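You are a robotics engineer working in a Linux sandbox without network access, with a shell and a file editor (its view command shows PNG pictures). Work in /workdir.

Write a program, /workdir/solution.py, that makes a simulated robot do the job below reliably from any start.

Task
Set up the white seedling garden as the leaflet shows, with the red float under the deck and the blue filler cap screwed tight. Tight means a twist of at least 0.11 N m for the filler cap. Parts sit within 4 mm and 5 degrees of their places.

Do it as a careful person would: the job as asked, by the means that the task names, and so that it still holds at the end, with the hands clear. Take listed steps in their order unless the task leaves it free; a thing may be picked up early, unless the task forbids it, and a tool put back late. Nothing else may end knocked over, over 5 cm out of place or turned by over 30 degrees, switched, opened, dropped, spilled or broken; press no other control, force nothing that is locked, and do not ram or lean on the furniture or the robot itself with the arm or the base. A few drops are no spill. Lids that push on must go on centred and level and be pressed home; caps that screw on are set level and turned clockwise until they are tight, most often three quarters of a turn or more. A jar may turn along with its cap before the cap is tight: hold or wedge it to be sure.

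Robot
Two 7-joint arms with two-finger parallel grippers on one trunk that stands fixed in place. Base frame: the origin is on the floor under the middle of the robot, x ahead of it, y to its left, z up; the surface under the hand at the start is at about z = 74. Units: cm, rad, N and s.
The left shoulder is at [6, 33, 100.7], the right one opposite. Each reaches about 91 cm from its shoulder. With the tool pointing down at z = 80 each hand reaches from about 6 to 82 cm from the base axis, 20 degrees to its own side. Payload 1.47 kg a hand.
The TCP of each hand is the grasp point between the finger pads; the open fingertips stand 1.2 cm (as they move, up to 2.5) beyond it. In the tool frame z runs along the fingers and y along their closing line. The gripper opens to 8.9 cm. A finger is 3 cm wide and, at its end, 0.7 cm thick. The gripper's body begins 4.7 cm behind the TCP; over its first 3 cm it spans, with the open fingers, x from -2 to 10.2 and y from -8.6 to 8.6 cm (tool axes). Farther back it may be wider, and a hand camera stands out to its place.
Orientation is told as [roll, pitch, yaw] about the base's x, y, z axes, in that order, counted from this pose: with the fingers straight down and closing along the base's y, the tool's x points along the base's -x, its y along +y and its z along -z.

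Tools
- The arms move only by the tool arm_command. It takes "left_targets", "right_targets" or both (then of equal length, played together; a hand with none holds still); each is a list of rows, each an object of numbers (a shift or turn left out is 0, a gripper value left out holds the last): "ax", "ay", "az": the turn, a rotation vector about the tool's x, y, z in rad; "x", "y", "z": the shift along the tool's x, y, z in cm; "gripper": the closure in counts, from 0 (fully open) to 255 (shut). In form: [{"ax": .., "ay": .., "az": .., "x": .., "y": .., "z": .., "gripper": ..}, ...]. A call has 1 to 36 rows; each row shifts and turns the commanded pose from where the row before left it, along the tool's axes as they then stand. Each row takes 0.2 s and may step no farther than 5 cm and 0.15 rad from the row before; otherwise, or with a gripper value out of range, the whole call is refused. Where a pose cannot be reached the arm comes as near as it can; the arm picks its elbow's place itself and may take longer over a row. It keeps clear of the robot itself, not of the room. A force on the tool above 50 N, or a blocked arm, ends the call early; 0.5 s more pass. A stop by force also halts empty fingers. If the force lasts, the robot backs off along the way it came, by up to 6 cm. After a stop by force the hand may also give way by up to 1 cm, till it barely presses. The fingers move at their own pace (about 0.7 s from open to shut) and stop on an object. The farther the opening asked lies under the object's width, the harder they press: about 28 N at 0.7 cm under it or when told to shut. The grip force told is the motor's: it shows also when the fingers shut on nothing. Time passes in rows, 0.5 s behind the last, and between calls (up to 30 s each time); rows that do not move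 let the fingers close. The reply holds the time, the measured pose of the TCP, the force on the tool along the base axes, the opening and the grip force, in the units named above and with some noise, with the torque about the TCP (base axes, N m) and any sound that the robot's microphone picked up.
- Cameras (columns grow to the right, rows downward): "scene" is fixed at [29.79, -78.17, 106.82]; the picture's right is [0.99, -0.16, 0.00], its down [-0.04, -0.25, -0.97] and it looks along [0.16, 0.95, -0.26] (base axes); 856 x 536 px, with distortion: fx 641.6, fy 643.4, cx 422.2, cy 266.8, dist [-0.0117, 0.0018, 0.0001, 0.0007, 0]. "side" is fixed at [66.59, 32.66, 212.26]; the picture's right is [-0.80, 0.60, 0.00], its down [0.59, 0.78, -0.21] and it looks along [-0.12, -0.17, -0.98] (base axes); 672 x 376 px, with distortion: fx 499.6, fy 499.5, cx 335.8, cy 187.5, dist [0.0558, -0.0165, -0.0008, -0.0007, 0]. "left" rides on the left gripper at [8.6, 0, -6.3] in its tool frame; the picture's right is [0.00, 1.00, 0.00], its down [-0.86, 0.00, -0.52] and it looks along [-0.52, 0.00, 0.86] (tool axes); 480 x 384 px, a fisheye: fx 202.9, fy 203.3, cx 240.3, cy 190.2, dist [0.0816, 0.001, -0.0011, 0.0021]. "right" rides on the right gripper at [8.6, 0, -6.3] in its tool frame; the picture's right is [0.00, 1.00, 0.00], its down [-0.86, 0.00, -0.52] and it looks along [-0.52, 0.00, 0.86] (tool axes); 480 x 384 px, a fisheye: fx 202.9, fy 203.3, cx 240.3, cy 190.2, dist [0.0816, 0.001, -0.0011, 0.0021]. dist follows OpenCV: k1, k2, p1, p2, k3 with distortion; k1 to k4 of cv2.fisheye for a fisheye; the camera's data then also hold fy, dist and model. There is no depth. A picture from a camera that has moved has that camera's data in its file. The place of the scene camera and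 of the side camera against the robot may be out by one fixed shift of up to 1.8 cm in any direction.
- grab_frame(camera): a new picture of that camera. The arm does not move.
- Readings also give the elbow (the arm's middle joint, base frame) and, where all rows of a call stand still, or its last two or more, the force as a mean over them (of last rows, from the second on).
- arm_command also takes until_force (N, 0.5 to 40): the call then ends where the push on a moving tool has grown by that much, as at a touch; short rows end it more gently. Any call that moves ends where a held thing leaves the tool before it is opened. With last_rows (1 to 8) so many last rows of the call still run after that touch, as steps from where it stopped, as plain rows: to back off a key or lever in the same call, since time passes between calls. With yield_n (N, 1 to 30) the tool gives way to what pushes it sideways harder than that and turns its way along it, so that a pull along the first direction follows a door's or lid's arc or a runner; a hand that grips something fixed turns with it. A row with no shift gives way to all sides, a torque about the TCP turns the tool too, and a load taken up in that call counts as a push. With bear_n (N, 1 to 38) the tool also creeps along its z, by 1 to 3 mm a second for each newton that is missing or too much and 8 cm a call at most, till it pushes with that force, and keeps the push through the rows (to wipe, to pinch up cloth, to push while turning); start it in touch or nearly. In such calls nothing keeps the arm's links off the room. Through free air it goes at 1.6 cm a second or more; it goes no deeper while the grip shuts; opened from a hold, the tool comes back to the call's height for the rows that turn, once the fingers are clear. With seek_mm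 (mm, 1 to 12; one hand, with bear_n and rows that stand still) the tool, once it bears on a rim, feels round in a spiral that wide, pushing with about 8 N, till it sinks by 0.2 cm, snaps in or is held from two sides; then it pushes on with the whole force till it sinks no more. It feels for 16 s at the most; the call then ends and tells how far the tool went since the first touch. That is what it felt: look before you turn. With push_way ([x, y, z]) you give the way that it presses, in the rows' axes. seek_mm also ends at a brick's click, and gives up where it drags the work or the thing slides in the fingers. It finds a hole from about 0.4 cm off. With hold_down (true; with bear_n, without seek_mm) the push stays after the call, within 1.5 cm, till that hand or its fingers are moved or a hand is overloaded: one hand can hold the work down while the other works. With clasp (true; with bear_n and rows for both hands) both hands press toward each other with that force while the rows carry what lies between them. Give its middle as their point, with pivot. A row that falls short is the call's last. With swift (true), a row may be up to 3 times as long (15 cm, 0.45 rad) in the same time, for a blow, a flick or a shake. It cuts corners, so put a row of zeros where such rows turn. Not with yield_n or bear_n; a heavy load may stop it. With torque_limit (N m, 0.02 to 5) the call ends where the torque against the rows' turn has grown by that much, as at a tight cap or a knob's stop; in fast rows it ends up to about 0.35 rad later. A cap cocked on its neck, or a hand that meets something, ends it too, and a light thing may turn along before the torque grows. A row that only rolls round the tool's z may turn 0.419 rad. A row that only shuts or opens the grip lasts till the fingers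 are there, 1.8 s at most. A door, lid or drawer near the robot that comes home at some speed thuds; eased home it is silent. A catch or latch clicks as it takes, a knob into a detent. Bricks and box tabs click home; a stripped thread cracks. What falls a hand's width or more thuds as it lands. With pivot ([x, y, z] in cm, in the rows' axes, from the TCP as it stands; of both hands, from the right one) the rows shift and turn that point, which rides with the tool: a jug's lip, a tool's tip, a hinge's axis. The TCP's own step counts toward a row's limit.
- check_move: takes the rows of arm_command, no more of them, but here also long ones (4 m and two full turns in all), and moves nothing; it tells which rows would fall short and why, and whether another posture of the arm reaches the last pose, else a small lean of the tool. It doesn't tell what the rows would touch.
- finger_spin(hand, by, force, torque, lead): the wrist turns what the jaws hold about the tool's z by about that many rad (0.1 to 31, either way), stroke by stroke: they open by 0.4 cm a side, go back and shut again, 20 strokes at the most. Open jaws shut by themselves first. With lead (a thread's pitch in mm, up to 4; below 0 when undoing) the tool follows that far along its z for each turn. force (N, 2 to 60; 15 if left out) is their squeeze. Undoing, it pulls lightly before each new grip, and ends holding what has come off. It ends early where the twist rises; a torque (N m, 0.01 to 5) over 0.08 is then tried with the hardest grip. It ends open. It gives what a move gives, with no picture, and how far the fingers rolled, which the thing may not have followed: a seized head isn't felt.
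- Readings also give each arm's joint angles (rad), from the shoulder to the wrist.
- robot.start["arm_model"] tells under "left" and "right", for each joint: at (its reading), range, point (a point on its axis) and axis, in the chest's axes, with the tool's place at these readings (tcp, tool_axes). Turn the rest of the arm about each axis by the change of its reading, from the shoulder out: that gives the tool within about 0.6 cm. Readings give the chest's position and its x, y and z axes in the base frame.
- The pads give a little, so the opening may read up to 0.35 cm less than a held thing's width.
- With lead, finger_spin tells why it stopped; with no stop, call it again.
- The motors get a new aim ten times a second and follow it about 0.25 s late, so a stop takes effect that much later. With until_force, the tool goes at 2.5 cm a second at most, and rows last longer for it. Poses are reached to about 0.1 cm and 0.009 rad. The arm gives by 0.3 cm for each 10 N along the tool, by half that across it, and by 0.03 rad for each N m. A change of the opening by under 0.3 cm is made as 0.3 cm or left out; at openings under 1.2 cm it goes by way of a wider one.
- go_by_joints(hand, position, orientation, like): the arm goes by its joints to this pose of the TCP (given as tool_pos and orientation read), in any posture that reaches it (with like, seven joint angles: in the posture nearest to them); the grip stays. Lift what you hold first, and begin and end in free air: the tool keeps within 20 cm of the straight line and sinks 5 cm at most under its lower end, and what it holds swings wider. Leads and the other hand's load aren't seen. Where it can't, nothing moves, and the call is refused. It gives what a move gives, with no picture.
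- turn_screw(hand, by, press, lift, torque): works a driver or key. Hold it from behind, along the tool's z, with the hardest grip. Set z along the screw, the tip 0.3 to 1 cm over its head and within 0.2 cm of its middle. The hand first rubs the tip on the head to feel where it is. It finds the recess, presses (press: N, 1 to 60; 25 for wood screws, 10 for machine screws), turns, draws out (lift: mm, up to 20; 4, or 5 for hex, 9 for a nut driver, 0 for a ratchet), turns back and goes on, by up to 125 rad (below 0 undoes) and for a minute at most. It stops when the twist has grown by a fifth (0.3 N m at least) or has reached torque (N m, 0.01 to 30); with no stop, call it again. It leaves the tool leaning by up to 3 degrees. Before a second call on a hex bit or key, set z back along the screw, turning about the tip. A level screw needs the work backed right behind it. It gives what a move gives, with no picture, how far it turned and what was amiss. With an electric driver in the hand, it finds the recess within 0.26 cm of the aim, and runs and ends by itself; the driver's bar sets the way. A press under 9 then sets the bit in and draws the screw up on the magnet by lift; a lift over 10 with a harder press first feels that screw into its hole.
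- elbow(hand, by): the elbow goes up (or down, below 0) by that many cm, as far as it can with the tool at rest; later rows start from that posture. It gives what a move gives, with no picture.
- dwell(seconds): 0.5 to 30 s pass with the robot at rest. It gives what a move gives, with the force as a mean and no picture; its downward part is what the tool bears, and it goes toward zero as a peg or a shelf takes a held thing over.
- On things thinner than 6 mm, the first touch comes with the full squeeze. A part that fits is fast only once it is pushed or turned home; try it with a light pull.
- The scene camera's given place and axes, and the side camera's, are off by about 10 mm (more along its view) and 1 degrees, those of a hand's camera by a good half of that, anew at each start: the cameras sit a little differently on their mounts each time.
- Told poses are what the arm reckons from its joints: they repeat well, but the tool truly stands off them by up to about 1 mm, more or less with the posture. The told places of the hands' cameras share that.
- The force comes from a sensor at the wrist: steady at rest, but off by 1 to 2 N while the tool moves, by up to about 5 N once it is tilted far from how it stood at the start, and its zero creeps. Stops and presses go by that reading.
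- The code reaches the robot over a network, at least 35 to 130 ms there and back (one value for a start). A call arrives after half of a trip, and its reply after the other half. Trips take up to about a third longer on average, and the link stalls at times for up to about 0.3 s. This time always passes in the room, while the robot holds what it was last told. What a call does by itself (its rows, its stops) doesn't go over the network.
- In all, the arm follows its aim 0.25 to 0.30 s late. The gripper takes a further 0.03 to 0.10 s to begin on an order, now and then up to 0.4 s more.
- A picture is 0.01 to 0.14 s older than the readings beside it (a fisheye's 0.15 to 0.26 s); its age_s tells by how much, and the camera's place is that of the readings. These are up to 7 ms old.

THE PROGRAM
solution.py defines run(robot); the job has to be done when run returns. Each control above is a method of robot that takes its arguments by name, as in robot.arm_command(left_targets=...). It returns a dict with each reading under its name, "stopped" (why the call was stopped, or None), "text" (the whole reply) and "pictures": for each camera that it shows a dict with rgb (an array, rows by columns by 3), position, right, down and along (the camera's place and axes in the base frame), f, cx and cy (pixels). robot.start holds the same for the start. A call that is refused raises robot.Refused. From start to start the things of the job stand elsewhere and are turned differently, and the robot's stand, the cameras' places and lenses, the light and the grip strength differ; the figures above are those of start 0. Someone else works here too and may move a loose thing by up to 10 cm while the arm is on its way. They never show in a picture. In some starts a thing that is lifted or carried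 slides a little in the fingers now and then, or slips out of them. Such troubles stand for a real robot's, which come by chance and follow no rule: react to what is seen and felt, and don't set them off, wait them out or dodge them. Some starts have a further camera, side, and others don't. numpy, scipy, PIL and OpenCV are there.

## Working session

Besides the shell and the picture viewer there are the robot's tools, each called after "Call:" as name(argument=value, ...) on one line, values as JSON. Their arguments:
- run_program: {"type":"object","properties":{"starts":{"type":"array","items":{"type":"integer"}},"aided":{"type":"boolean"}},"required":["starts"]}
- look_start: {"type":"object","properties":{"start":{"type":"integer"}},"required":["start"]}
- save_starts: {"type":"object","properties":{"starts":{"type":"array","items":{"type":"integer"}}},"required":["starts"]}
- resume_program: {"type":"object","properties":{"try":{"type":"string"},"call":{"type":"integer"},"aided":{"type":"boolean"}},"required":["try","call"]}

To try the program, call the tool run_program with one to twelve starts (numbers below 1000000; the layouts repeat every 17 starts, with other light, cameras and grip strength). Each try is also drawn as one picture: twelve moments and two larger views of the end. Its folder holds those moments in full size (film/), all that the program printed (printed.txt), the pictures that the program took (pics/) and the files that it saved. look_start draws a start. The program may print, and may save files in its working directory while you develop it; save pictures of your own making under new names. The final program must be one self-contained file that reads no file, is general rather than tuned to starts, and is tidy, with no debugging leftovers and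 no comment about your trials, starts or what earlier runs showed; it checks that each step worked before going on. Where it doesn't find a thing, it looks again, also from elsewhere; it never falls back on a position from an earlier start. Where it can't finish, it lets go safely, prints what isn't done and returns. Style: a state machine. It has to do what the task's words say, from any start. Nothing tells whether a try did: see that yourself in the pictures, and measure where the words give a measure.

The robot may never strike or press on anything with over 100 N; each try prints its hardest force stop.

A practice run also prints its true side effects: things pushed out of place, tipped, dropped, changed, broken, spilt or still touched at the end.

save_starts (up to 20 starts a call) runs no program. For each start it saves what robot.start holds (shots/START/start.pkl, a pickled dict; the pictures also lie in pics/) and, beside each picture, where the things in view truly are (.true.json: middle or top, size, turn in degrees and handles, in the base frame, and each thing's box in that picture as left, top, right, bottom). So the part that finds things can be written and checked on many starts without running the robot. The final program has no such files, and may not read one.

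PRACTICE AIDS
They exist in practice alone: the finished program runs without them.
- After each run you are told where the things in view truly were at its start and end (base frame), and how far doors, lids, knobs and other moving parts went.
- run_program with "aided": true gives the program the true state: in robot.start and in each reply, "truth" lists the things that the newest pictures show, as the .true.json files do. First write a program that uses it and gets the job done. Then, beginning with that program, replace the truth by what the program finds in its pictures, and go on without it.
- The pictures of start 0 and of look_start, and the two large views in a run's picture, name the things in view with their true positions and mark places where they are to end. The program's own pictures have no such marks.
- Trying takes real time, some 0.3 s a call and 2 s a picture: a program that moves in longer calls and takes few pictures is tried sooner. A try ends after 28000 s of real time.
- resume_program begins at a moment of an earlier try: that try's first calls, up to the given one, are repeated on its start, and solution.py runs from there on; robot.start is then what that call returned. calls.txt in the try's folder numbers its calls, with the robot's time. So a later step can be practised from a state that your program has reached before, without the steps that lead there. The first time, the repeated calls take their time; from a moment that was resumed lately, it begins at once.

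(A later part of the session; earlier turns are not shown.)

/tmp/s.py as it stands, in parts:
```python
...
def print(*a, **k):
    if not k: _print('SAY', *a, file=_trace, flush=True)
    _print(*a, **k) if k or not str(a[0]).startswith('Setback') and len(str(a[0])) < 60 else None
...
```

Call:
run_program(starts=[113,114,115,116,117,118,119,120,121,122,123,124])

```text
start 113: the program ran to its end; ended at 1108 s after 765 calls; force stops 0; side effects: none; picture: runs/032_start113/film.png
truly, at the start (base frame, cm): garden tank middle [68.5, 5.6, 77.5], turned -85.0 degrees; level float middle [47.8, -23.5, 78.1], turned -86.0 degrees; garden deck middle [44.0, 0.1, 75.1], turned 88.0 degrees; net cup middle [70.9, 29.7, 76.5], turned -70.0 degrees; seedling plug middle [65.7, 44.9, 76.6], turned 165.0 degrees; clear dome middle [51.2, 44.1, 76.3], turned 73.0 degrees; kale marker middle [58.6, -22.1, 77.5], turned -85.0 degrees; net cup middle [42.6, 28.0, 76.5], turned -80.0 degrees; seedling plug middle [44.4, 20.9, 76.6], turned -165.0 degrees; clear dome middle [41.3, 40.3, 76.3], turned 61.0 degrees; basil marker middle [63.6, -21.7, 77.5], turned -85.0 degrees; net cup middle [72.4, 52.9, 76.5], turned 92.0 degrees; seedling plug middle [52.6, 32.2, 76.6], turned 17.0 degrees; clear dome middle [57.6, 52.4, 76.3], turned 107.0 degrees; chard marker middle [53.6, -22.6, 77.5], turned -85.0 degrees; lamp post middle [69.9, -18.5, 83.5], turned -85.0 degrees
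truly, at the end (base frame, cm): garden tank middle [68.6, 5.7, 77.5], turned -85.0 degrees; level float middle [68.8, 18.0, 78.7], turned -65.0 degrees; garden deck middle [68.6, 5.7, 81.1], turned -85.0 degrees; net cup middle [69.2, 12.6, 79.2], turned -83.0 degrees; seedling plug middle [70.3, -1.1, 79.7], turned -114.0 degrees; clear dome middle [69.2, 12.6, 83.1], turned 48.0 degrees; kale marker middle [64.2, 12.2, 83.0], turned -85.0 degrees; net cup middle [69.9, 5.9, 79.2], turned -92.0 degrees; seedling plug middle [69.1, 12.5, 79.7], turned -159.0 degrees; clear dome middle [69.9, 5.9, 83.1], turned 96.0 degrees; basil marker middle [64.9, 5.4, 83.0], turned 95.0 degrees; net cup middle [70.4, -1.0, 79.2], turned 38.0 degrees; seedling plug middle [69.9, 5.8, 79.7], turned -12.0 degrees; clear dome middle [70.2, -0.9, 83.1], turned 97.0 degrees; chard marker middle [65.5, -1.4, 83.0], turned -85.0 degrees; lamp post middle [70.0, -10.5, 85.5], turned -85.0 degrees
The garden is set up.

start 114: the program ran to its end; ended at 1148 s after 772 calls; force stops 0; side effects: none; picture: runs/032_start114/film.png
truly, at the start (base frame, cm): garden tank middle [70.8, -5.8, 77.5], turned -91.0 degrees; level float middle [45.0, -33.5, 78.1], turned -44.0 degrees; garden deck middle [47.2, -5.0, 75.1], turned -89.0 degrees; net cup middle [51.3, 21.4, 76.5], turned -20.0 degrees; seedling plug middle [53.7, 39.5, 76.6], turned 63.0 degrees; clear dome middle [56.0, 31.7, 76.3], turned 50.0 degrees; kale marker middle [57.5, -32.8, 77.5], turned -80.0 degrees; net cup middle [88.9, 27.5, 76.5], turned -84.0 degrees; seedling plug middle [82.2, 21.0, 76.6], turned -158.0 degrees; clear dome middle [62.9, 42.1, 76.3], turned -177.0 degrees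; basil marker middle [62.4, -31.9, 77.5], turned -80.0 degrees; net cup middle [69.2, 18.6, 76.5], turned 145.0 degrees; seedling plug middle [66.6, 28.4, 76.6], turned 19.0 degrees; clear dome middle [71.0, 40.8, 76.3], turned -152.0 degrees; chard marker middle [52.6, -33.7, 77.5], turned -80.0 degrees; lamp post middle [68.4, -28.1, 83.5], turned -80.0 degrees
truly, at the end (base frame, cm): garden tank middle [70.8, -5.8, 77.5], turned -91.0 degrees; level float middle [72.2, 6.3, 78.7], turned -90.0 degrees; garden deck middle [70.8, -5.9, 81.1], turned -91.0 degrees; net cup middle [72.0, -5.9, 79.2], turned 14.0 degrees; seedling plug middle [71.8, -12.7, 79.7], turned -86.0 degrees; clear dome middle [72.0, 0.9, 83.1], turned 2.0 degrees; kale marker middle [67.2, 1.0, 83.0], turned -91.0 degrees; net cup middle [71.9, -12.7, 79.2], turned -120.0 degrees; seedling plug middle [72.0, 0.8, 79.7], turned -171.0 degrees; clear dome middle [71.8, -12.6, 83.1], turned 32.0 degrees; basil marker middle [67.1, -5.9, 83.0], turned -91.0 degrees; net cup middle [72.1, 0.9, 79.2], turned 130.0 degrees; seedling plug middle [72.1, -5.9, 79.7], turned -17.0 degrees; clear dome middle [72.0, -6.0, 83.1], turned 147.0 degrees; chard marker middle [67.0, -12.6, 83.0], turned -91.0 degrees; lamp post middle [70.5, -22.1, 85.5], turned -76.0 degrees
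The garden is set up.

start 115: the program ran to its end; ended at 1130 s after 763 calls; force stops 0; side effects: none; picture: runs/032_start115/film.png
truly, at the start (base frame, cm): garden tank middle [72.6, 2.5, 77.5], turned -85.0 degrees; level float middle [53.5, -24.4, 78.1], turned -87.0 degrees; garden deck middle [48.3, 3.7, 75.1], turned -88.0 degrees; net cup middle [47.2, 26.6, 76.5], turned -141.0 degrees; seedling plug middle [66.0, 41.0, 76.6], turned 90.0 degrees; clear dome middle [73.6, 41.0, 76.3], turned 150.0 degrees; kale marker middle [63.7, -23.1, 77.5], turned -93.0 degrees; net cup middle [46.6, 40.2, 76.5], turned 103.0 degrees; seedling plug middle [72.4, 33.1, 76.6], turned 74.0 degrees; clear dome middle [61.9, 32.3, 76.3], turned 98.0 degrees; basil marker middle [68.7, -23.4, 77.5], turned -93.0 degrees; net cup middle [71.1, 55.2, 76.5], turned 172.0 degrees; seedling plug middle [44.4, 49.4, 76.6], turned -149.0 degrees; clear dome middle [81.6, 42.7, 76.3], turned 95.0 degrees; chard marker middle [58.7, -22.9, 77.5], turned -93.0 degrees; lamp post middle [75.4, -21.1, 83.5], turned -93.0 degrees
truly, at the end (base frame, cm): garden tank middle [72.4, 2.7, 77.5], turned -84.0 degrees; level float middle [72.4, 14.9, 78.7], turned -141.0 degrees; garden deck middle [72.4, 2.7, 81.1], turned -84.0 degrees; net cup middle [72.8, 9.5, 79.2], turned -140.0 degrees; seedling plug middle [73.6, 2.8, 79.7], turned 67.0 degrees; clear dome middle [73.6, 2.7, 83.1], turned 95.0 degrees; kale marker middle [68.0, 9.1, 83.0], turned -84.0 degrees; net cup middle [73.7, 2.7, 79.2], turned -27.0 degrees; seedling plug middle [72.8, 9.4, 79.7], turned 55.0 degrees; clear dome middle [72.8, 9.5, 83.1], turned 70.0 degrees; basil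 marker middle [68.7, 2.3, 83.0], turned 96.0 degrees; net cup middle [74.4, -3.9, 79.2], turned 115.0 degrees; seedling plug middle [74.4, -4.0, 79.7], turned -128.0 degrees; clear dome middle [74.3, -3.9, 83.1], turned 84.0 degrees; chard marker middle [69.4, -4.4, 83.0], turned -84.0 degrees; lamp post middle [74.1, -13.5, 85.5], turned -84.0 degrees
The garden is set up.

start 116: the program ran to its end; ended at 1119 s after 761 calls; force stops 0; side effects: none; picture: runs/032_start116/film.png
truly, at the start (base frame, cm): garden tank middle [67.0, -8.3, 77.5], turned -96.0 degrees; level float middle [49.6, -39.1, 78.1], turned -54.0 degrees; garden deck middle [43.4, -3.2, 75.1], turned -87.0 degrees; net cup middle [42.4, 19.5, 76.5], turned 170.0 degrees; seedling plug middle [88.9, 15.9, 76.6], turned -39.0 degrees; clear dome middle [50.6, 37.8, 76.3], turned -143.0 degrees; kale marker middle [59.8, -36.3, 77.5], turned -95.0 degrees; net cup middle [55.6, 27.1, 76.5], turned 86.0 degrees; seedling plug middle [47.0, 28.2, 76.6], turned 122.0 degrees; clear dome middle [60.5, 37.7, 76.3], turned 93.0 degrees; basil marker middle [64.7, -36.7, 77.5], turned -95.0 degrees; net cup middle [76.1, 15.9, 76.5], turned -85.0 degrees; seedling plug middle [55.4, 17.2, 76.6], turned -25.0 degrees; clear dome middle [79.9, 29.5, 76.3], turned 152.0 degrees; chard marker middle [54.8, -35.9, 77.5], turned -95.0 degrees; lamp post middle [71.5, -34.5, 83.5], turned -95.0 degrees
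truly, at the end (base frame, cm): garden tank middle [67.0, -8.2, 77.5], turned -96.0 degrees; level float middle [69.4, 3.7, 78.7], turned -14.0 degrees; garden deck middle [67.0, -8.2, 81.1], turned -96.0 degrees; net cup middle [68.2, -8.3, 79.2], turned 62.0 degrees; seedling plug middle [68.3, -8.2, 79.7], turned -85.0 degrees; clear dome middle [68.1, -8.2, 83.1], turned 64.0 degrees; kale marker middle [63.9, -1.1, 83.0], turned -95.0 degrees; net cup middle [67.6, -15.2, 79.2], turned -36.0 degrees; seedling plug middle [67.7, -15.1, 79.7], turned -33.0 degrees; clear dome middle [67.6, -15.1, 83.1], turned -3.0 degrees; basil marker middle [63.2, -7.9, 83.0], turned -96.0 degrees; net cup middle [68.9, -1.6, 79.2], turned -93.0 degrees; seedling plug middle [68.9, -1.6, 79.7], turned 9.0 degrees; clear dome middle [68.9, -1.6, 83.1], turned 87.0 degrees; chard marker middle [62.6, -14.6, 83.0], turned -96.0 degrees; lamp post middle [65.3, -24.5, 85.5], turned -81.0 degrees
The garden is set up.

start 117: the program ran to its end; ended at 1283 s after 955 calls; force stops 0; side effects: none; picture: runs/032_start117/film.png
truly, at the start (base frame, cm): garden tank middle [68.0, -7.9, 77.5], turned -87.0 degrees; level float middle [81.9, -31.0, 78.1], turned 82.0 degrees; garden deck middle [43.3, -13.3, 75.1], turned -90.0 degrees; net cup middle [69.3, 16.5, 76.5], turned 159.0 degrees; seedling plug middle [62.7, 34.3, 76.6], turned 91.0 degrees; clear dome middle [47.7, 23.5, 76.3], turned -73.0 degrees; kale marker middle [57.2, -32.5, 77.5], turned -90.0 degrees; net cup middle [57.6, 22.9, 76.5], turned -21.0 degrees; seedling plug middle [45.5, 35.1, 76.6], turned 1.0 degrees; clear dome middle [69.1, 27.4, 76.3], turned -146.0 degrees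; basil marker middle [62.2, -32.4, 77.5], turned -90.0 degrees; net cup middle [39.8, 26.1, 76.5], turned 99.0 degrees; seedling plug middle [82.6, 36.1, 76.6], turned 90.0 degrees; clear dome middle [43.3, 44.5, 76.3], turned -72.0 degrees; chard marker middle [52.2, -32.5, 77.5], turned -90.0 degrees; lamp post middle [68.8, -29.7, 83.5], turned -90.0 degrees
truly, at the end (base frame, cm): garden tank middle [68.0, -7.8, 77.5], turned -87.0 degrees; level float middle [68.6, 4.4, 78.7], turned 84.0 degrees; garden deck middle [68.1, -7.7, 81.1], turned -87.0 degrees; net cup middle [69.0, -0.8, 79.2], turned 116.0 degrees; seedling plug middle [69.3, -7.7, 79.7], turned -176.0 degrees; clear dome middle [69.2, -7.6, 83.1], turned 125.0 degrees; kale marker middle [64.0, -1.2, 83.0], turned -87.0 degrees; net cup middle [69.2, -7.6, 79.2], turned -58.0 degrees; seedling plug middle [69.6, -14.3, 79.7], turned 2.0 degrees; clear dome middle [69.1, -0.8, 83.1], turned -175.0 degrees; basil marker middle [64.2, -8.0, 83.0], turned -87.0 degrees; net cup middle [69.5, -14.4, 79.2], turned -51.0 degrees; seedling plug middle [69.1, -0.8, 79.7], turned 50.0 degrees; clear dome middle [69.5, -14.4, 83.1], turned 96.0 degrees; chard marker middle [64.6, -14.7, 83.0], turned -87.0 degrees; lamp post middle [68.7, -24.1, 85.5], turned -87.0 degrees
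The garden is set up.

start 118: the program ran to its end; ended at 1163 s after 821 calls; force stops 0; side effects: none; picture: runs/032_start118/film.png
truly, at the start (base frame, cm): garden tank middle [62.6, -12.4, 77.5], turned -96.0 degrees; level float middle [43.3, -28.2, 78.1], turned 149.0 degrees; garden deck middle [38.5, -8.7, 75.1], turned -88.0 degrees; net cup middle [40.7, 17.3, 76.5], turned -168.0 degrees; seedling plug middle [34.2, 29.5, 76.6], turned 6.0 degrees; clear dome middle [42.0, 28.7, 76.3], turned 117.0 degrees; kale marker middle [53.4, -37.8, 77.5], turned -97.0 degrees; net cup middle [42.8, 37.6, 76.5], turned -105.0 degrees; seedling plug middle [73.4, 35.1, 76.6], turned 114.0 degrees; clear dome middle [68.7, 23.4, 76.3], turned 68.0 degrees; basil marker middle [58.4, -38.5, 77.5], turned -97.0 degrees; net cup middle [57.8, 26.1, 76.5], turned -43.0 degrees; seedling plug middle [60.7, 17.0, 76.6], turned -172.0 degrees; clear dome middle [53.1, 12.6, 76.3], turned -7.0 degrees; chard marker middle [48.4, -37.2, 77.5], turned -97.0 degrees; lamp post middle [65.3, -36.6, 83.5], turned -97.0 degrees
truly, at the end (base frame, cm): garden tank middle [62.4, -12.7, 77.5], turned -96.0 degrees; level float middle [64.9, -0.7, 78.7], turned -159.0 degrees; garden deck middle [62.4, -12.7, 81.1], turned -96.0 degrees; net cup middle [64.1, -6.0, 79.2], turned 97.0 degrees; seedling plug middle [63.2, -19.5, 79.7], turned 98.0 degrees; clear dome middle [63.0, -19.5, 83.1], turned -22.0 degrees; kale marker middle [59.3, -5.5, 83.0], turned -96.0 degrees; net cup middle [63.0, -19.5, 79.2], turned 158.0 degrees; seedling plug middle [63.8, -12.9, 79.7], turned 92.0 degrees; clear dome middle [63.6, -12.8, 83.1], turned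 168.0 degrees; basil marker middle [58.7, -12.3, 83.0], turned -96.0 degrees; net cup middle [63.7, -12.8, 79.2], turned 164.0 degrees; seedling plug middle [64.2, -6.0, 79.7], turned 177.0 degrees; clear dome middle [64.1, -6.0, 83.1], turned -23.0 degrees; chard marker middle [58.0, -19.2, 83.0], turned -96.0 degrees; lamp post middle [60.8, -28.9, 85.5], turned -96.0 degrees
The garden is set up.

start 119: the program ran to its end; ended at 1029 s after 720 calls; force stops 0; side effects: none; picture: runs/032_start119/film.png
truly, at the start (base frame, cm): garden tank middle [57.1, -2.5, 77.5], turned 82.0 degrees; level float middle [35.6, -22.7, 78.1], turned -84.0 degrees; garden deck middle [33.3, -1.2, 75.1], turned -85.0 degrees; net cup middle [55.5, 36.4, 76.5], turned -81.0 degrees; seedling plug middle [31.8, 20.7, 76.6], turned -78.0 degrees; clear dome middle [39.5, 22.6, 76.3], turned 67.0 degrees; kale marker middle [47.9, -28.1, 77.5], turned -93.0 degrees; net cup middle [49.4, 26.0, 76.5], turned 179.0 degrees; seedling plug middle [61.9, 40.8, 76.6], turned 84.0 degrees; clear dome middle [62.8, 34.4, 76.3], turned 96.0 degrees; basil marker middle [52.9, -28.3, 77.5], turned -93.0 degrees; net cup middle [57.2, 26.1, 76.5], turned -52.0 degrees; seedling plug middle [71.7, 27.9, 76.6], turned 22.0 degrees; clear dome middle [59.0, 48.4, 76.3], turned 87.0 degrees; chard marker middle [42.9, -27.9, 77.5], turned -93.0 degrees; lamp post middle [59.6, -26.0, 83.5], turned -93.0 degrees
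truly, at the end (base frame, cm): garden tank middle [56.5, -2.5, 77.5], turned 80.0 degrees; level float middle [53.2, -14.4, 78.7], turned -140.0 degrees; garden deck middle [56.5, -2.6, 81.1], turned 80.0 degrees; net cup middle [54.2, -9.0, 79.2], turned -116.0 degrees; seedling plug middle [56.4, 4.3, 79.7], turned -89.0 degrees; clear dome middle [56.5, 4.4, 83.1], turned 58.0 degrees; kale marker middle [59.1, -9.9, 83.0], turned -100.0 degrees; net cup middle [55.2, -2.4, 79.2], turned 150.0 degrees; seedling plug middle [54.3, -9.0, 79.7], turned 36.0 degrees; clear dome middle [55.1, -2.3, 83.1], turned 73.0 degrees; basil marker middle [60.3, -3.1, 83.0], turned -99.0 degrees; net cup middle [56.4, 4.4, 79.2], turned -62.0 degrees; seedling plug middle [55.2, -2.5, 79.7], turned 4.0 degrees; clear dome middle [54.1, -8.9, 83.1], turned 17.0 degrees; chard marker middle [61.4, 3.6, 83.0], turned -99.0 degrees; lamp post middle [53.8, -18.6, 85.5], turned -85.0 degrees
The garden is set up.

start 120: the program ran to its end; ended at 1236 s after 881 calls; force stops 0; side effects: none; picture: runs/032_start120/film.png
truly, at the start (base frame, cm): garden tank middle [63.3, -11.5, 77.5], turned -89.0 degrees; level float middle [38.7, -28.8, 78.1], turned 73.0 degrees; garden deck middle [39.5, -10.0, 75.1], turned -90.0 degrees; net cup middle [37.3, 21.5, 76.5], turned -102.0 degrees; seedling plug middle [38.4, 12.4, 76.6], turned 114.0 degrees; clear dome middle [38.7, 37.7, 76.3], turned -8.0 degrees; kale marker middle [52.6, -38.5, 77.5], turned -86.0 degrees; net cup middle [57.5, 26.4, 76.5], turned -126.0 degrees; seedling plug middle [32.2, 9.4, 76.6], turned -176.0 degrees; clear dome middle [45.9, 27.5, 76.3], turned 3.0 degrees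; basil marker middle [57.6, -38.2, 77.5], turned -86.0 degrees; net cup middle [60.2, 13.4, 76.5], turned -74.0 degrees; seedling plug middle [68.3, 40.6, 76.6], turned 67.0 degrees; clear dome middle [51.6, 15.1, 76.3], turned 12.0 degrees; chard marker middle [47.7, -38.8, 77.5], turned -86.0 degrees; lamp post middle [64.1, -35.1, 83.5], turned -86.0 degrees
truly, at the end (base frame, cm): garden tank middle [63.4, -11.4, 77.5], turned -88.0 degrees; level float middle [64.2, 0.8, 78.7], turned 47.0 degrees; garden deck middle [63.5, -11.4, 81.1], turned -88.0 degrees; net cup middle [64.9, -18.2, 79.2], turned 111.0 degrees; seedling plug middle [64.5, -4.6, 79.7], turned -93.0 degrees; clear dome middle [64.9, -18.2, 83.1], turned -142.0 degrees; kale marker middle [59.5, -4.8, 83.0], turned -88.0 degrees; net cup middle [64.7, -11.3, 79.2], turned 170.0 degrees; seedling plug middle [64.8, -11.4, 79.7], turned 154.0 degrees; clear dome middle [64.6, -11.3, 83.1], turned -156.0 degrees; basil marker middle [59.7, -11.6, 83.0], turned -88.0 degrees; net cup middle [64.5, -4.5, 79.2], turned -73.0 degrees; seedling plug middle [65.0, -18.2, 79.7], turned -62.0 degrees; clear dome middle [64.4, -4.4, 83.1], turned -44.0 degrees; chard marker middle [59.8, -18.4, 83.0], turned -88.0 degrees; lamp post middle [63.9, -27.7, 85.5], turned -79.0 degrees
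The garden is set up.

start 121: the program ran to its end; ended at 1031 s after 716 calls; force stops 0; side effects: none; picture: runs/032_start121/film.png
truly, at the start (base frame, cm): garden tank middle [68.7, -10.6, 77.5], turned -93.0 degrees; level float middle [50.0, -27.3, 78.1], turned 56.0 degrees; garden deck middle [45.8, -7.7, 75.1], turned -89.0 degrees; net cup middle [78.5, 36.0, 76.5], turned 84.0 degrees; seedling plug middle [44.4, 29.1, 76.6], turned -170.0 degrees; clear dome middle [63.4, 19.8, 76.3], turned 75.0 degrees; kale marker middle [52.6, -35.9, 77.5], turned -91.0 degrees; net cup middle [41.3, 37.8, 76.5], turned 55.0 degrees; seedling plug middle [70.3, 16.9, 76.6], turned 82.0 degrees; clear dome middle [80.4, 13.5, 76.3], turned 56.0 degrees; basil marker middle [57.6, -35.9, 77.5], turned -91.0 degrees; net cup middle [49.1, 15.6, 76.5], turned -176.0 degrees; seedling plug middle [56.1, 26.5, 76.6], turned 116.0 degrees; clear dome middle [55.3, 38.6, 76.3], turned 85.0 degrees; chard marker middle [47.6, -35.8, 77.5], turned -91.0 degrees; lamp post middle [64.2, -33.3, 83.5], turned -91.0 degrees
truly, at the end (base frame, cm): garden tank middle [68.7, -10.4, 77.5], turned -93.0 degrees; level float middle [70.5, 1.7, 78.7], turned 8.0 degrees; garden deck middle [68.7, -10.5, 81.1], turned -93.0 degrees; net cup middle [70.0, -10.5, 79.2], turned 2.0 degrees; seedling plug middle [69.6, -17.2, 79.7], turned 66.0 degrees; clear dome middle [70.0, -10.6, 83.1], turned 27.0 degrees; kale marker middle [65.3, -3.5, 83.0], turned -94.0 degrees; net cup middle [69.5, -17.2, 79.2], turned -50.0 degrees; seedling plug middle [70.4, -3.8, 79.7], turned 23.0 degrees; clear dome middle [70.4, -3.6, 83.1], turned 25.0 degrees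; basil marker middle [65.0, -10.2, 83.0], turned -93.0 degrees; net cup middle [70.4, -3.7, 79.2], turned 141.0 degrees; seedling plug middle [70.1, -10.5, 79.7], turned -110.0 degrees; clear dome middle [69.5, -17.2, 83.1], turned -50.0 degrees; chard marker middle [64.6, -17.0, 83.0], turned -93.0 degrees; lamp post middle [67.8, -26.7, 85.5], turned -78.0 degrees
The garden is set up.

start 122: the program ran to its end; ended at 1198 s after 779 calls; force stops 0; side effects: none; picture: runs/032_start122/film.png
truly, at the start (base frame, cm): garden tank middle [67.4, -6.4, 77.5], turned -98.0 degrees; level float middle [43.9, -24.8, 78.1], turned 142.0 degrees; garden deck middle [42.6, -2.8, 75.1], turned -91.0 degrees; net cup middle [46.7, 18.3, 76.5], turned -80.0 degrees; seedling plug middle [47.7, 30.0, 76.6], turned -159.0 degrees; clear dome middle [44.1, 41.7, 76.3], turned 122.0 degrees; kale marker middle [56.0, -34.5, 77.5], turned -92.0 degrees; net cup middle [40.0, 29.0, 76.5], turned 166.0 degrees; seedling plug middle [62.3, 30.1, 76.6], turned -37.0 degrees; clear dome middle [55.5, 45.7, 76.3], turned -114.0 degrees; basil marker middle [61.0, -34.7, 77.5], turned -92.0 degrees; net cup middle [64.7, 20.0, 76.5], turned -91.0 degrees; seedling plug middle [75.9, 25.5, 76.6], turned 69.0 degrees; clear dome middle [82.6, 34.4, 76.3], turned 125.0 degrees; chard marker middle [51.0, -34.4, 77.5], turned -92.0 degrees; lamp post middle [67.6, -32.2, 83.5], turned -92.0 degrees
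truly, at the end (base frame, cm): garden tank middle [67.4, -6.3, 77.5], turned -98.0 degrees; level float middle [70.2, 5.6, 78.7], turned 89.0 degrees; garden deck middle [67.4, -6.3, 81.1], turned -98.0 degrees; net cup middle [68.5, -6.4, 79.2], turned -68.0 degrees; seedling plug middle [67.6, -13.2, 79.7], turned -91.0 degrees; clear dome middle [68.5, -6.4, 83.1], turned -68.0 degrees; kale marker middle [64.6, 1.0, 83.0], turned -98.0 degrees; net cup middle [67.7, -13.1, 79.2], turned 7.0 degrees; seedling plug middle [68.5, -6.2, 79.7], turned -70.0 degrees; clear dome middle [67.6, -13.1, 83.1], turned 90.0 degrees; basil marker middle [63.6, -5.8, 83.0], turned -98.0 degrees; net cup middle [69.5, 0.2, 79.2], turned -134.0 degrees; seedling plug middle [69.5, 0.2, 79.7], turned 69.0 degrees; clear dome middle [69.4, 0.2, 83.1], turned 75.0 degrees; chard marker middle [62.7, -12.5, 83.0], turned -98.0 degrees; lamp post middle [65.0, -22.5, 85.5], turned -83.0 degrees
The garden is set up.

start 123: the program ran to its end; ended at 1012 s after 737 calls; force stops 0; side effects: none; picture: runs/032_start123/film.png
truly, at the start (base frame, cm): garden tank middle [62.9, 3.7, 77.5], turned -84.0 degrees; level float middle [34.9, -14.2, 78.1], turned 172.0 degrees; garden deck middle [38.8, 7.3, 75.1], turned -91.0 degrees; net cup middle [43.2, 28.5, 76.5], turned -95.0 degrees; seedling plug middle [48.7, 37.7, 76.6], turned 138.0 degrees; clear dome middle [34.6, 33.7, 76.3], turned 69.0 degrees; kale marker middle [52.9, -21.5, 77.5], turned -94.0 degrees; net cup middle [57.5, 31.0, 76.5], turned -61.0 degrees; seedling plug middle [70.3, 31.3, 76.6], turned -143.0 degrees; clear dome middle [76.3, 42.7, 76.3], turned 78.0 degrees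; basil marker middle [57.9, -21.8, 77.5], turned -94.0 degrees; net cup middle [49.9, 48.8, 76.5], turned -36.0 degrees; seedling plug middle [61.9, 39.8, 76.6], turned 109.0 degrees; clear dome middle [36.4, 53.1, 76.3], turned -147.0 degrees; chard marker middle [47.9, -21.2, 77.5], turned -94.0 degrees; lamp post middle [64.7, -19.5, 83.5], turned -94.0 degrees
truly, at the end (base frame, cm): garden tank middle [62.9, 3.6, 77.5], turned -84.0 degrees; level float middle [62.9, 15.7, 78.7], turned -138.0 degrees; garden deck middle [62.9, 3.6, 81.1], turned -85.0 degrees; net cup middle [64.1, 3.7, 79.2], turned -131.0 degrees; seedling plug middle [64.8, -3.2, 79.7], turned 100.0 degrees; clear dome middle [64.1, 3.7, 83.1], turned 45.0 degrees; kale marker middle [58.5, 9.9, 83.0], turned -84.0 degrees; net cup middle [63.4, 10.4, 79.2], turned -87.0 degrees; seedling plug middle [63.4, 10.4, 79.7], turned -158.0 degrees; clear dome middle [63.4, 10.4, 83.1], turned 50.0 degrees; basil marker middle [59.2, 3.2, 83.0], turned -84.0 degrees; net cup middle [64.7, -3.1, 79.2], turned -56.0 degrees; seedling plug middle [64.1, 3.7, 79.7], turned 71.0 degrees; clear dome middle [64.7, -3.1, 83.1], turned 157.0 degrees; chard marker middle [59.8, -3.5, 83.0], turned -84.0 degrees; lamp post middle [64.4, -12.7, 85.5], turned -84.0 degrees
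The garden is set up.

start 124: the program ran to its end; ended at 1056 s after 733 calls; force stops 0; side effects: none; picture: runs/032_start124/film.png
truly, at the start (base frame, cm): garden tank middle [66.8, -1.6, 77.5], turned -86.0 degrees; level float middle [45.9, -18.6, 78.1], turned 153.0 degrees; garden deck middle [43.9, 0.1, 75.1], turned -89.0 degrees; net cup middle [42.3, 26.0, 76.5], turned -83.0 degrees; seedling plug middle [58.1, 44.4, 76.6], turned 26.0 degrees; clear dome middle [56.0, 30.9, 76.3], turned -2.0 degrees; kale marker middle [57.3, -28.2, 77.5], turned -82.0 degrees; net cup middle [52.2, 21.6, 76.5], turned -67.0 degrees; seedling plug middle [41.7, 37.8, 76.6], turned -113.0 degrees; clear dome middle [66.4, 38.6, 76.3], turned 50.0 degrees; basil marker middle [62.2, -27.5, 77.5], turned -82.0 degrees; net cup middle [70.2, 22.8, 76.5], turned 50.0 degrees; seedling plug middle [44.4, 51.2, 76.6], turned 32.0 degrees; clear dome middle [84.5, 36.1, 76.3], turned -87.0 degrees; chard marker middle [52.3, -28.9, 77.5], turned -82.0 degrees; lamp post middle [68.4, -23.9, 83.5], turned -82.0 degrees
truly, at the end (base frame, cm): garden tank middle [66.8, -1.6, 77.5], turned -86.0 degrees; level float middle [67.1, 10.6, 78.7], turned -173.0 degrees; garden deck middle [66.8, -1.6, 81.1], turned -86.0 degrees; net cup middle [68.6, -8.3, 79.2], turned -7.0 degrees; seedling plug middle [67.6, 5.4, 79.7], turned -18.0 degrees; clear dome middle [67.6, 5.4, 83.1], turned -26.0 degrees; kale marker middle [62.6, 4.9, 83.0], turned -86.0 degrees; net cup middle [68.1, -1.5, 79.2], turned -54.0 degrees; seedling plug middle [68.1, -1.5, 79.7], turned -16.0 degrees; clear dome middle [68.0, -1.4, 83.1], turned 5.0 degrees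; basil marker middle [63.0, -1.8, 83.0], turned -86.0 degrees; net cup middle [67.6, 5.3, 79.2], turned 33.0 degrees; seedling plug middle [68.6, -8.4, 79.7], turned -58.0 degrees; clear dome middle [68.6, -8.3, 83.1], turned -127.0 degrees; chard marker middle [63.5, -8.7, 83.0], turned -86.0 degrees; lamp post middle [67.9, -17.9, 85.5], turned -71.0 degrees
The garden is set up.
```

```bash
cd /workdir; cp -r src src_032; cat y5.py; grep -l "leant\|hardest" runs/032_*/trace.txt; ./sum.py 032 | cut -c1-220 | head -70
```

```text
from show import *
import collections
E=collections.defaultdict(list)
for d in sorted(glob.glob('runs/028_*')+glob.glob('runs/030_*')):
    if 'garden is set' not in open(d+'/trace.txt').read(): continue
    L=pickle.load(open(d+'/log.pkl','rb')); T=L[-1][2]['truth']; T=T['things'] if isinstance(T,dict) else T
    deck=[t for t in T if 'deck' in t['name']][0]; tank=[t for t in T if 'tank' in t['name']][0]
    F=upright(*deck['centre'][:2],74,np.radians(deck['yaw']))
    for t in T:
        p=carry(inverse(F),t['centre']); n=t['name'].split()[-1]
        seats={'marker':[(x,RAIL_Y) for x in HOLE_XS],'float':[(STEM_X,HOLE_Y)],'post':[(-16.3,0),(16.3,0)],'tank':[(0,0)],'deck':[(0,0)]}.get(n,[(x,HOLE_Y) for x in HOLE_XS])
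        E[n].append([*min((p[:2]-s for s in seats),key=norm),p[2],t['tilt']])
for n,e in E.items(): e=np.array(e); print(n,len(e),'mean',e.mean(0),'sd',e.std(0),'max',np.abs(e-[0,0,e[:,2].mean(),0]).max(0))
== 032_start113
  328 AIM p65 plug cap left tilt 0.15: SAY Setback: the plug seems to have slid in the fingers
  331 EXAMINE plug cap left tilt 0.15
  399 AIM p81 plug float left tilt 0.00: SAY Setback: the plug seems to have slid in the fingers
  402 EXAMINE plug float left tilt 0.00
  499 CHEC p102 dome middle left tilt 0.00: DOUBT dome 1
  764 FINI p156 lamp bar left tilt 0.15: SAY The garden is set up.
== 032_start114
  214 GRAS p43 net cup cap left tilt 0.60: SAY Setback: the net cup isn't where it was
  219 SEAR p50 net cup cap left tilt 0.60: PIN net cup True [83.65 28.71 76.87] lean 0.03
  734 AIM p150 lamp bar right tilt 0.30: SAY Setback: the lamp bar seems to have slid in the fingers
  737 EXAMINE lamp bar right tilt 0.30
  771 FINI p159 lamp bar right tilt 0.30: SAY The garden is set up.
== 032_start115
  252 CHEC p47 net cup cap left tilt 0.38: DOUBT net cup 1
  purple marker right tilt 0.15: 3 tries
  762 FINI p152 lamp bar left tilt 0.45: SAY The garden is set up.
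== 032_start116
  243 CHEC p47 net cup cap left tilt 0.38: DOUBT net cup 1
  417 GRAS p85 dome cap left tilt 0.38: SAY Setback: the dome isn't where it was
  422 SEAR p91 dome cap left tilt 0.38: PIN dome True [52.59 29.97 76.25] lean 0.00
  760 FINI p155 lamp bar right tilt 0.00: SAY The garden is set up.
== 032_start117
  461 CHEC p53 net cup middle left tilt 0.30: DOUBT net cup 1
  551 CARR p72 plug middle left tilt 0.30: SAY Setback: the left arm was stopped, or lost its load, on its way
  554 SEAR p78 plug middle left tilt 0.30: PIN plug True [78.88 27.83 77.77] lean 0.00
  954 FINI p156 lamp bar right tilt 0.00: SAY The garden is set up.
== 032_start118
  507 GRAS p90 dome middle left tilt 0.15: SAY Setback: the dome didn't come along
  519 SEAR p96 dome middle left tilt 0.15: PIN dome True [68.36 22.94 76.25] lean 0.00
  820 FINI p154 lamp bar right tilt 0.00: SAY The garden is set up.
== 032_start119
  719 FINI p145 lamp bar left tilt 0.00: SAY The garden is set up.
== 032_start120
  420 CHEC p53 net cup middle left tilt 0.30: DOUBT net cup 1
  880 FINI p147 lamp bar right tilt 0.00: SAY The garden is set up.
== 032_start121
  715 FINI p145 lamp bar right tilt 0.00: SAY The garden is set up.
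== 032_start122
  93 GRAS p27 deck right tilt 0.15: SAY Setback: the deck isn't where it was
  98 SEAR p33 deck right tilt 0.15: PIN deck True [44.63 -8.62 74.75] lean 0.00
  165 DRAW filler cap right tilt 0.45 DRAW
  310 CHEC p65 net cup middle left tilt 0.30: DOUBT net cup 1
  413 CHEC p87 plug middle left tilt 0.30: DOUBT plug 1
  778 FINI p161 lamp bar right tilt 0.00: SAY The garden is set up.
== 032_start123
  488 AIM p97 dome float left tilt 0.15: SAY Setback: the dome seems to have slid in the fingers
  491 EXAMINE dome float left tilt 0.15
  736 FINI p149 lamp bar left tilt 0.00: SAY The garden is set up.
== 032_start124
  693 AIM p141 lamp bar right tilt 0.15: SAY Setback: the lamp bar seems to have slid in the fingers
  696 EXAMINE lamp bar right tilt 0.15
  732 FINI p150 lamp bar right tilt 0.15: SAY The garden is set up.
```

View /workdir/runs/032_start117/film.png

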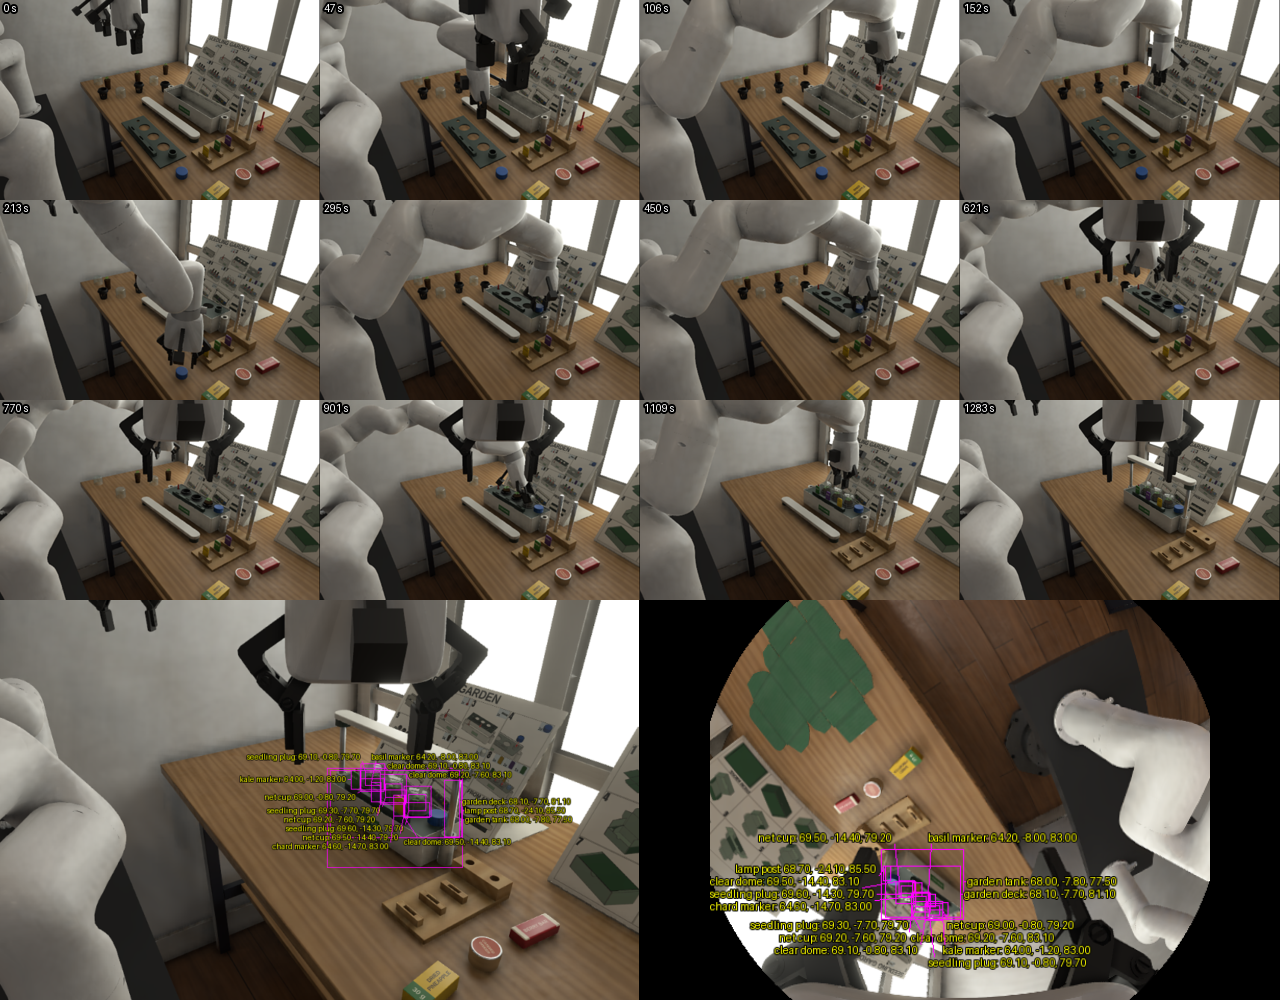

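```bash
cd /workdir && ls runs/032_start113; f(){ awk -v a="[$2]" -v b="[$3]" '$1==a{p=1} $1==b{p=0} p' runs/032_start$1/trace.txt | cut -c1-150 | grep -v "^  go\|^  pic"; echo; }; f 113 328 345 | head -16; f 113 399 420 | head -12; f 123 488 505 | head -12; f 114 734 760 | head -12; f 124 693 715 | head -12
```

```text
calls.txt
film
film.png
log.pkl
pics
printed.txt
snaps.pkl
solution.py
trace.txt
[328] AIM t=498
    fit plug 0.56 20 d [ 0.01  0.01  0.01 -0.01  0.06  0.  ]
    best plug 0.83 36 d [-1.16 -0.04  1.71  0.08  0.97  0.02] lean 0.02
SAY Setback: the plug seems to have slid in the fingers
[330] RECOVER t=499
  arm {'until_force': 8} [69.96,-0.74,94.76] m[-0.02  0.04  0.1 ] F [-0.3,0.2,-1.1] T [-0.03,-0.07,-0.01] w 2.89 g 27.7 el 20.71 2.1s 
[331] EXAMINE t=501
    fit plug 0.75 98 d [ 0.09 -0.04 -0.06  0.07  0.25  0.01]
    best plug 0.76 98 d [ 0.1   0.04 -0.18 -0.07  0.64 -0.01] lean 0.01
[340] CARRY t=510
[341] AIM t=514
    fit plug 0.55 20 d [-0.03 -0.01 -0.01  0.01 -0.12  0.  ]
    best plug 0.81 36 d [-1.15  0.01  1.72 -0.01  0.21 -0.  ] lean 0.01
    fit tank 0.86 276 d [-0.01 -0.04  0.    0.    0.   -0.06]
  arm {'until_force': 4.0} [69.91,-0.94,89.11] m[ 0.02 -0.08 -0.02] F [-0.5,0.3,-0.9] T [-0.03,-0.09,0.0] w 2.89 g 27.4 el 20.61 2.6s 
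    fit plug 0.61 42 d [-0.03  0.04 -0.01 -0.06 -0.09 -0.  ]
[399] AIM t=587
    fit plug 0.59 23 d [-0.02  0.02 -0.   -0.03 -0.04 -0.  ]
    best plug 0.82 35 d [-0.96  0.02  1.2  -0.05  2.49 -0.  ] lean 0.04
SAY Setback: the plug seems to have slid in the fingers
[401] RECOVER t=588
  arm {'until_force': 8} [69.21,12.58,94.34] m[0.04 0.02 0.01] F [-0.1,0.3,-1.6] T [-0.05,-0.02,0.01] w 2.97 g 28.2 el 25.8 2.0s 
[402] EXAMINE t=590
    fit plug 0.75 140 d [ 0.04 -0.03 -0.09  0.06  0.04 -0.  ]
    best plug 0.75 140 d [ 0.07 -0.01 -0.11  0.03 -0.3  -0.  ] lean 0.00
[416] CARRY t=612
[417] AIM t=618
    fit plug 0.55 22 d [-0.02  0.01 -0.01 -0.04 -0.06 -0.  ]
[488] AIM t=673
    fit dome 0.32 26 d [ 0.02  0.02 -0.   -0.02  0.04 -0.  ]
    best dome 0.65 55 d [ 0.09  0.03  0.98 -0.04 -2.35 -0.  ] lean 0.04
SAY Setback: the dome seems to have slid in the fingers
[490] RECOVER t=674
  arm {'until_force': 8} [63.28,10.67,94.04] m[-0.07  0.02 -0.01] F [-0.5,0.3,0.1] T [-0.03,-0.06,-0.01] w 4.76 g 20.4 el 28.02 2.8s 
[491] EXAMINE t=677
    fit dome 0.24 58 d [ 0.07  0.02  0.06 -0.02  0.07 -0.  ]
    best dome 0.47 117 d [-0.05  0.04  0.61 -0.06  0.72 -0.01] lean 0.01
    fit dome 0.62 51 d [ 0.01  0.01 -0.03 -0.01  0.04 -0.  ]
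[502] CARRY t=693
[503] AIM t=700
[734] AIM t=1081
    fit lamp bar 0.22 32 d [ 0.01  0.01  0.07  0.08 -0.08  0.09]
    best lamp bar 0.23 32 d [ 1.45  0.01 -0.38  0.06 -0.21  0.07] lean 0.00
SAY Setback: the lamp bar seems to have slid in the fingers
[736] RECOVER t=1082
  arm {'until_force': 8} [70.75,-9.73,104.19] m[ 0.02  0.02 -0.03] F [-0.9,0.9,-1.1] T [-0.22,-0.11,-0.05] w 4.21 g 27.8 el -26.97 2.1s 
[737] EXAMINE t=1084
    fit lamp bar 0.34 257 d [ 0.05  0.04  0.05  0.2  -0.07  0.14]
    best lamp bar 0.35 259 d [ 0.08  0.04  0.05  0.22 -0.07  0.13] lean 0.00
    fit tank 0.69 985 d [-0.06  0.09  0.    0.    0.   -0.02]
[750] CARRY t=1106
[751] AIM t=1114
[693] AIM t=990
    fit lamp bar 0.45 69 d [ 0.01 -0.07  0.13  0.5   0.19 -0.01]
    best lamp bar 0.46 68 d [ 1.25 -0.06 -0.1   0.57 -0.24  0.01] lean 0.01
SAY Setback: the lamp bar seems to have slid in the fingers
[695] RECOVER t=992
  arm {'until_force': 8} [67.18,-5.2,104.02] m[ 0.02  0.01 -0.02] F [-0.6,0.1,-2.4] T [-0.04,-0.12,0.0] w 4.2 g 28.4 el -23.82 2.1s 
[696] EXAMINE t=994
    fit lamp bar 0.51 382 d [ 0.02 -0.05  0.1  -0.02 -0.14 -0.17]
    best lamp bar 0.51 381 d [ 0.03 -0.05  0.1  -0.02 -0.14 -0.17] lean 0.00
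    fit tank 0.66 784 d [-0.15  0.07  0.    0.    0.    0.07]
[711] CARRY t=1015
[712] AIM t=1022
```

```bash
cd /workdir && awk '/APPROACH.*purple/{p=1} /RELEASE/{if(p){print; exit}} p' runs/032_start115/trace.txt | grep -v "^  go\|^  pic" | cut -c1-170 | tail -42
```

```text
    fit rack 0.66 1096 d [-0.   -0.    0.    0.    0.   -0.01]
    fit purple marker 0.90 175 d [-0.    0.   -0.    0.    0.    0.01]
  arm  [69.06,-23.44,80.49] m[0.04 0.03 0.  ] F [0.3,-0.2,-0.4] T [0.03,0.07,-0.01] w 3.79 g 0.1 el -29.51 1.3s 
  arm  [69.06,-23.44,80.51] m[0.04 0.03 0.02] F [0.3,0.0,-0.1] T [0.0,0.07,0.0] w 2.39 g 27.7 el -29.51 1.3s 
  arm  [69.04,-23.41,89.48] m[-0.02  0.03 -0.03] F [0.4,0.1,-0.9] T [-0.02,0.09,0.0] w 2.39 g 27.6 el -29.58 1.4s 
[572] CARRY t=867
[575] AIM t=873
    fit purple marker 0.83 42 d [-0.06  0.01 -0.05 -0.01 -0.11 -0.  ]
    fit tank 0.70 252 d [ 0.01  0.05  0.    0.    0.   -0.21]
  arm {'until_force': 4.0} [68.52,2.34,87.88] m[0.03 0.02 0.03] F [0.3,0.2,-0.4] T [-0.03,0.04,-0.01] w 2.39 g 27.9 el -20.11 1.9s 
    fit purple marker 0.78 79 d [-0.07 -0.01 -0.07  0.02 -0.03  0.  ]
    fit tank 0.67 475 d [-0.   -0.02  0.    0.    0.   -0.  ]
  arm {'until_force': 4.0} [68.51,2.34,87.87] m[0.02 0.01 0.04] F [0.1,0.1,-0.3] T [-0.01,0.03,-0.01] w 2.39 g 27.9 el -20.11 1.1s 
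[581] SEAT t=878
  arm {'until_force': 4.0} [68.57,2.37,87.2] m[0.08 0.04 1.67] F [0.0,0.2,0.2] T [-0.04,0.03,-0.01] w 2.39 g 27.4 el -20.01 1.9s stopped in row 7 ): the force on the tool
  arm {'bear_n': 5} [68.57,2.38,87.19] m[ 0.    0.01 -0.01] F [0.3,0.3,4.9] T [-0.09,-0.02,-0.01] w 2.39 g 27.9 el -20.11 1.5s 
  arm  [68.59,2.36,87.2] m[ 0.02 -0.02  0.01] F [-0.1,0.1,2.9] T [-0.11,0.02,-0.01] w 2.39 g 28.1 el -20.11 0.8s 
  arm  [68.48,2.34,89.48] m[-0.11 -0.02 -0.15] F [0.2,0.3,-0.8] T [-0.04,0.03,-0.01] w 2.39 g 28.3 el -20.19 1.7s 
[585] AIM t=884
    fit purple marker 0.81 45 d [-0.06 -0.   -0.06  0.01 -0.1   0.  ]
    fit tank 0.68 236 d [-0.03 -0.01  0.    0.    0.    0.09]
  arm {'until_force': 4.0} [68.63,2.29,87.88] m[ 0.02 -0.03  0.03] F [0.3,0.2,0.0] T [-0.04,0.05,-0.01] w 2.39 g 28.0 el -20.11 1.5s 
    fit purple marker 0.76 84 d [-0.05 -0.01 -0.06  0.02 -0.06  0.  ]
    fit tank 0.68 467 d [ 0.01 -0.    0.    0.    0.   -0.01]
  arm {'until_force': 4.0} [68.61,2.29,87.86] m[-0.02 -0.03  0.02] F [0.1,0.1,-0.4] T [-0.03,0.03,-0.01] w 2.39 g 27.8 el -20.11 1.1s 
[591] SEAT t=889
  arm {'until_force': 4.0} [68.66,2.33,87.2] m[0.03 0.01 1.66] F [0.1,0.2,0.5] T [-0.05,0.06,0.0] w 2.39 g 27.9 el -20.02 2.1s stopped in row 7 ): the force on the tool c
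  arm {'bear_n': 5} [68.71,2.35,87.19] m[ 0.05  0.02 -0.01] F [-0.9,-0.1,5.1] T [-0.08,0.09,-0.02] w 2.39 g 27.8 el -20.11 1.4s 
  arm  [68.62,2.32,87.2] m[-0.09 -0.03  0.01] F [0.2,0.0,2.9] T [-0.1,0.11,-0.02] w 2.39 g 27.4 el -20.11 0.9s 
  arm  [68.66,2.37,89.47] m[ 0.04  0.05 -0.17] F [0.2,0.0,-0.1] T [-0.02,0.03,0.0] w 2.39 g 27.8 el -20.2 1.9s 
[595] AIM t=895
    fit purple marker 0.81 42 d [-0.05 -0.   -0.07  0.   -0.02 -0.  ]
    fit tank 0.68 241 d [ 0.   -0.01  0.    0.    0.   -0.05]
  arm {'until_force': 4.0} [68.27,2.31,87.85] m[-0.06  0.03  0.02] F [-0.1,-0.2,-0.4] T [0.02,0.0,0.0] w 2.39 g 28.1 el -20.3 1.7s 
    fit purple marker 0.79 84 d [-0.08 -0.03 -0.07  0.05 -0.14 -0.  ]
    fit tank 0.67 468 d [0.01 0.01 0.   0.   0.   0.01]
  arm {'until_force': 4.0} [68.26,2.31,87.84] m[-0.05 -0.    0.01] F [0.0,0.1,-0.3] T [-0.02,0.02,-0.01] w 2.39 g 28.3 el -20.3 1.1s 
[601] SEAT t=900
  arm {'until_force': 4.0} [68.27,2.33,86.02] m[-0.04  0.02  0.49] F [0.0,0.2,0.1] T [-0.02,0.02,-0.01] w 2.39 g 28.2 el -20.2 3.2s stopped in row 12d): the force on the 
  arm {'bear_n': 5} [68.28,2.33,86.02] m[0.01 0.   0.  ] F [-1.3,0.1,5.4] T [-0.08,0.07,-0.03] w 2.39 g 28.0 el -20.18 1.5s 
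  arm  [68.29,2.32,86.02] m[ 0.01 -0.01  0.  ] F [-0.8,-0.2,2.7] T [-0.08,0.03,-0.02] w 2.39 g 28.0 el -20.19 0.8s 
[604] RELEASE t=906 off [-0.15 -0.01  0.09 -0.22 -0.26 -0.1 ]
```

```bash
cd /workdir && cat > z2.py <<'P'
"""z2.py RUN.. : shares of fits by state and kind"""
import sys,glob,re,collections,numpy as np
S=collections.defaultdict(list)
for r in sys.argv[1:]:
  for d in sorted(glob.glob(f'runs/{r}_*')):
    st=None; last=None
    for l in open(d+'/trace.txt'):
        m=re.match(r'\[(\d+)\] (\w+)',l)
        if m: st=m[2]; call=m[1]; last=None; npic=0
        if l.startswith('  pic'): npic+=1; last=None
        m=re.match(r'    fit (.*?) (\d\.\d\d) (\d+) d',l)
        if m and st in('CHECK','AIM','APPROACH','GRASP'):
            n=m[1].split()[-1]; key=(st+('+' if st=='CHECK' and npic>1 else ''),n)
            if st=='CHECK' and n!='tank':
                if last!=n: last=n; first=float(m[2]); continue
                last=None; S[key].append((first,d[-3:],call)); S[key[0]+'gap',n].append((first-float(m[2]),d[-3:],call))
            else: S[key].append((float(m[2]),d[-3:],call))
for k in sorted(S):
    v=sorted(S[k]); print(k,len(v),'med %.2f'%v[len(v)//2][0],' '.join(f'{a:.2f}@{b}:{c}' for a,b,c in v[:4]))
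P
python3 z2.py 030 032
```

```text
Traceback (most recent call last):
  File "/workdir/z2.py", line 10, in <module>
    if l.startswith('  pic'): npic+=1; last=None
                              ^^^^
NameError: name 'npic' is not defined
```

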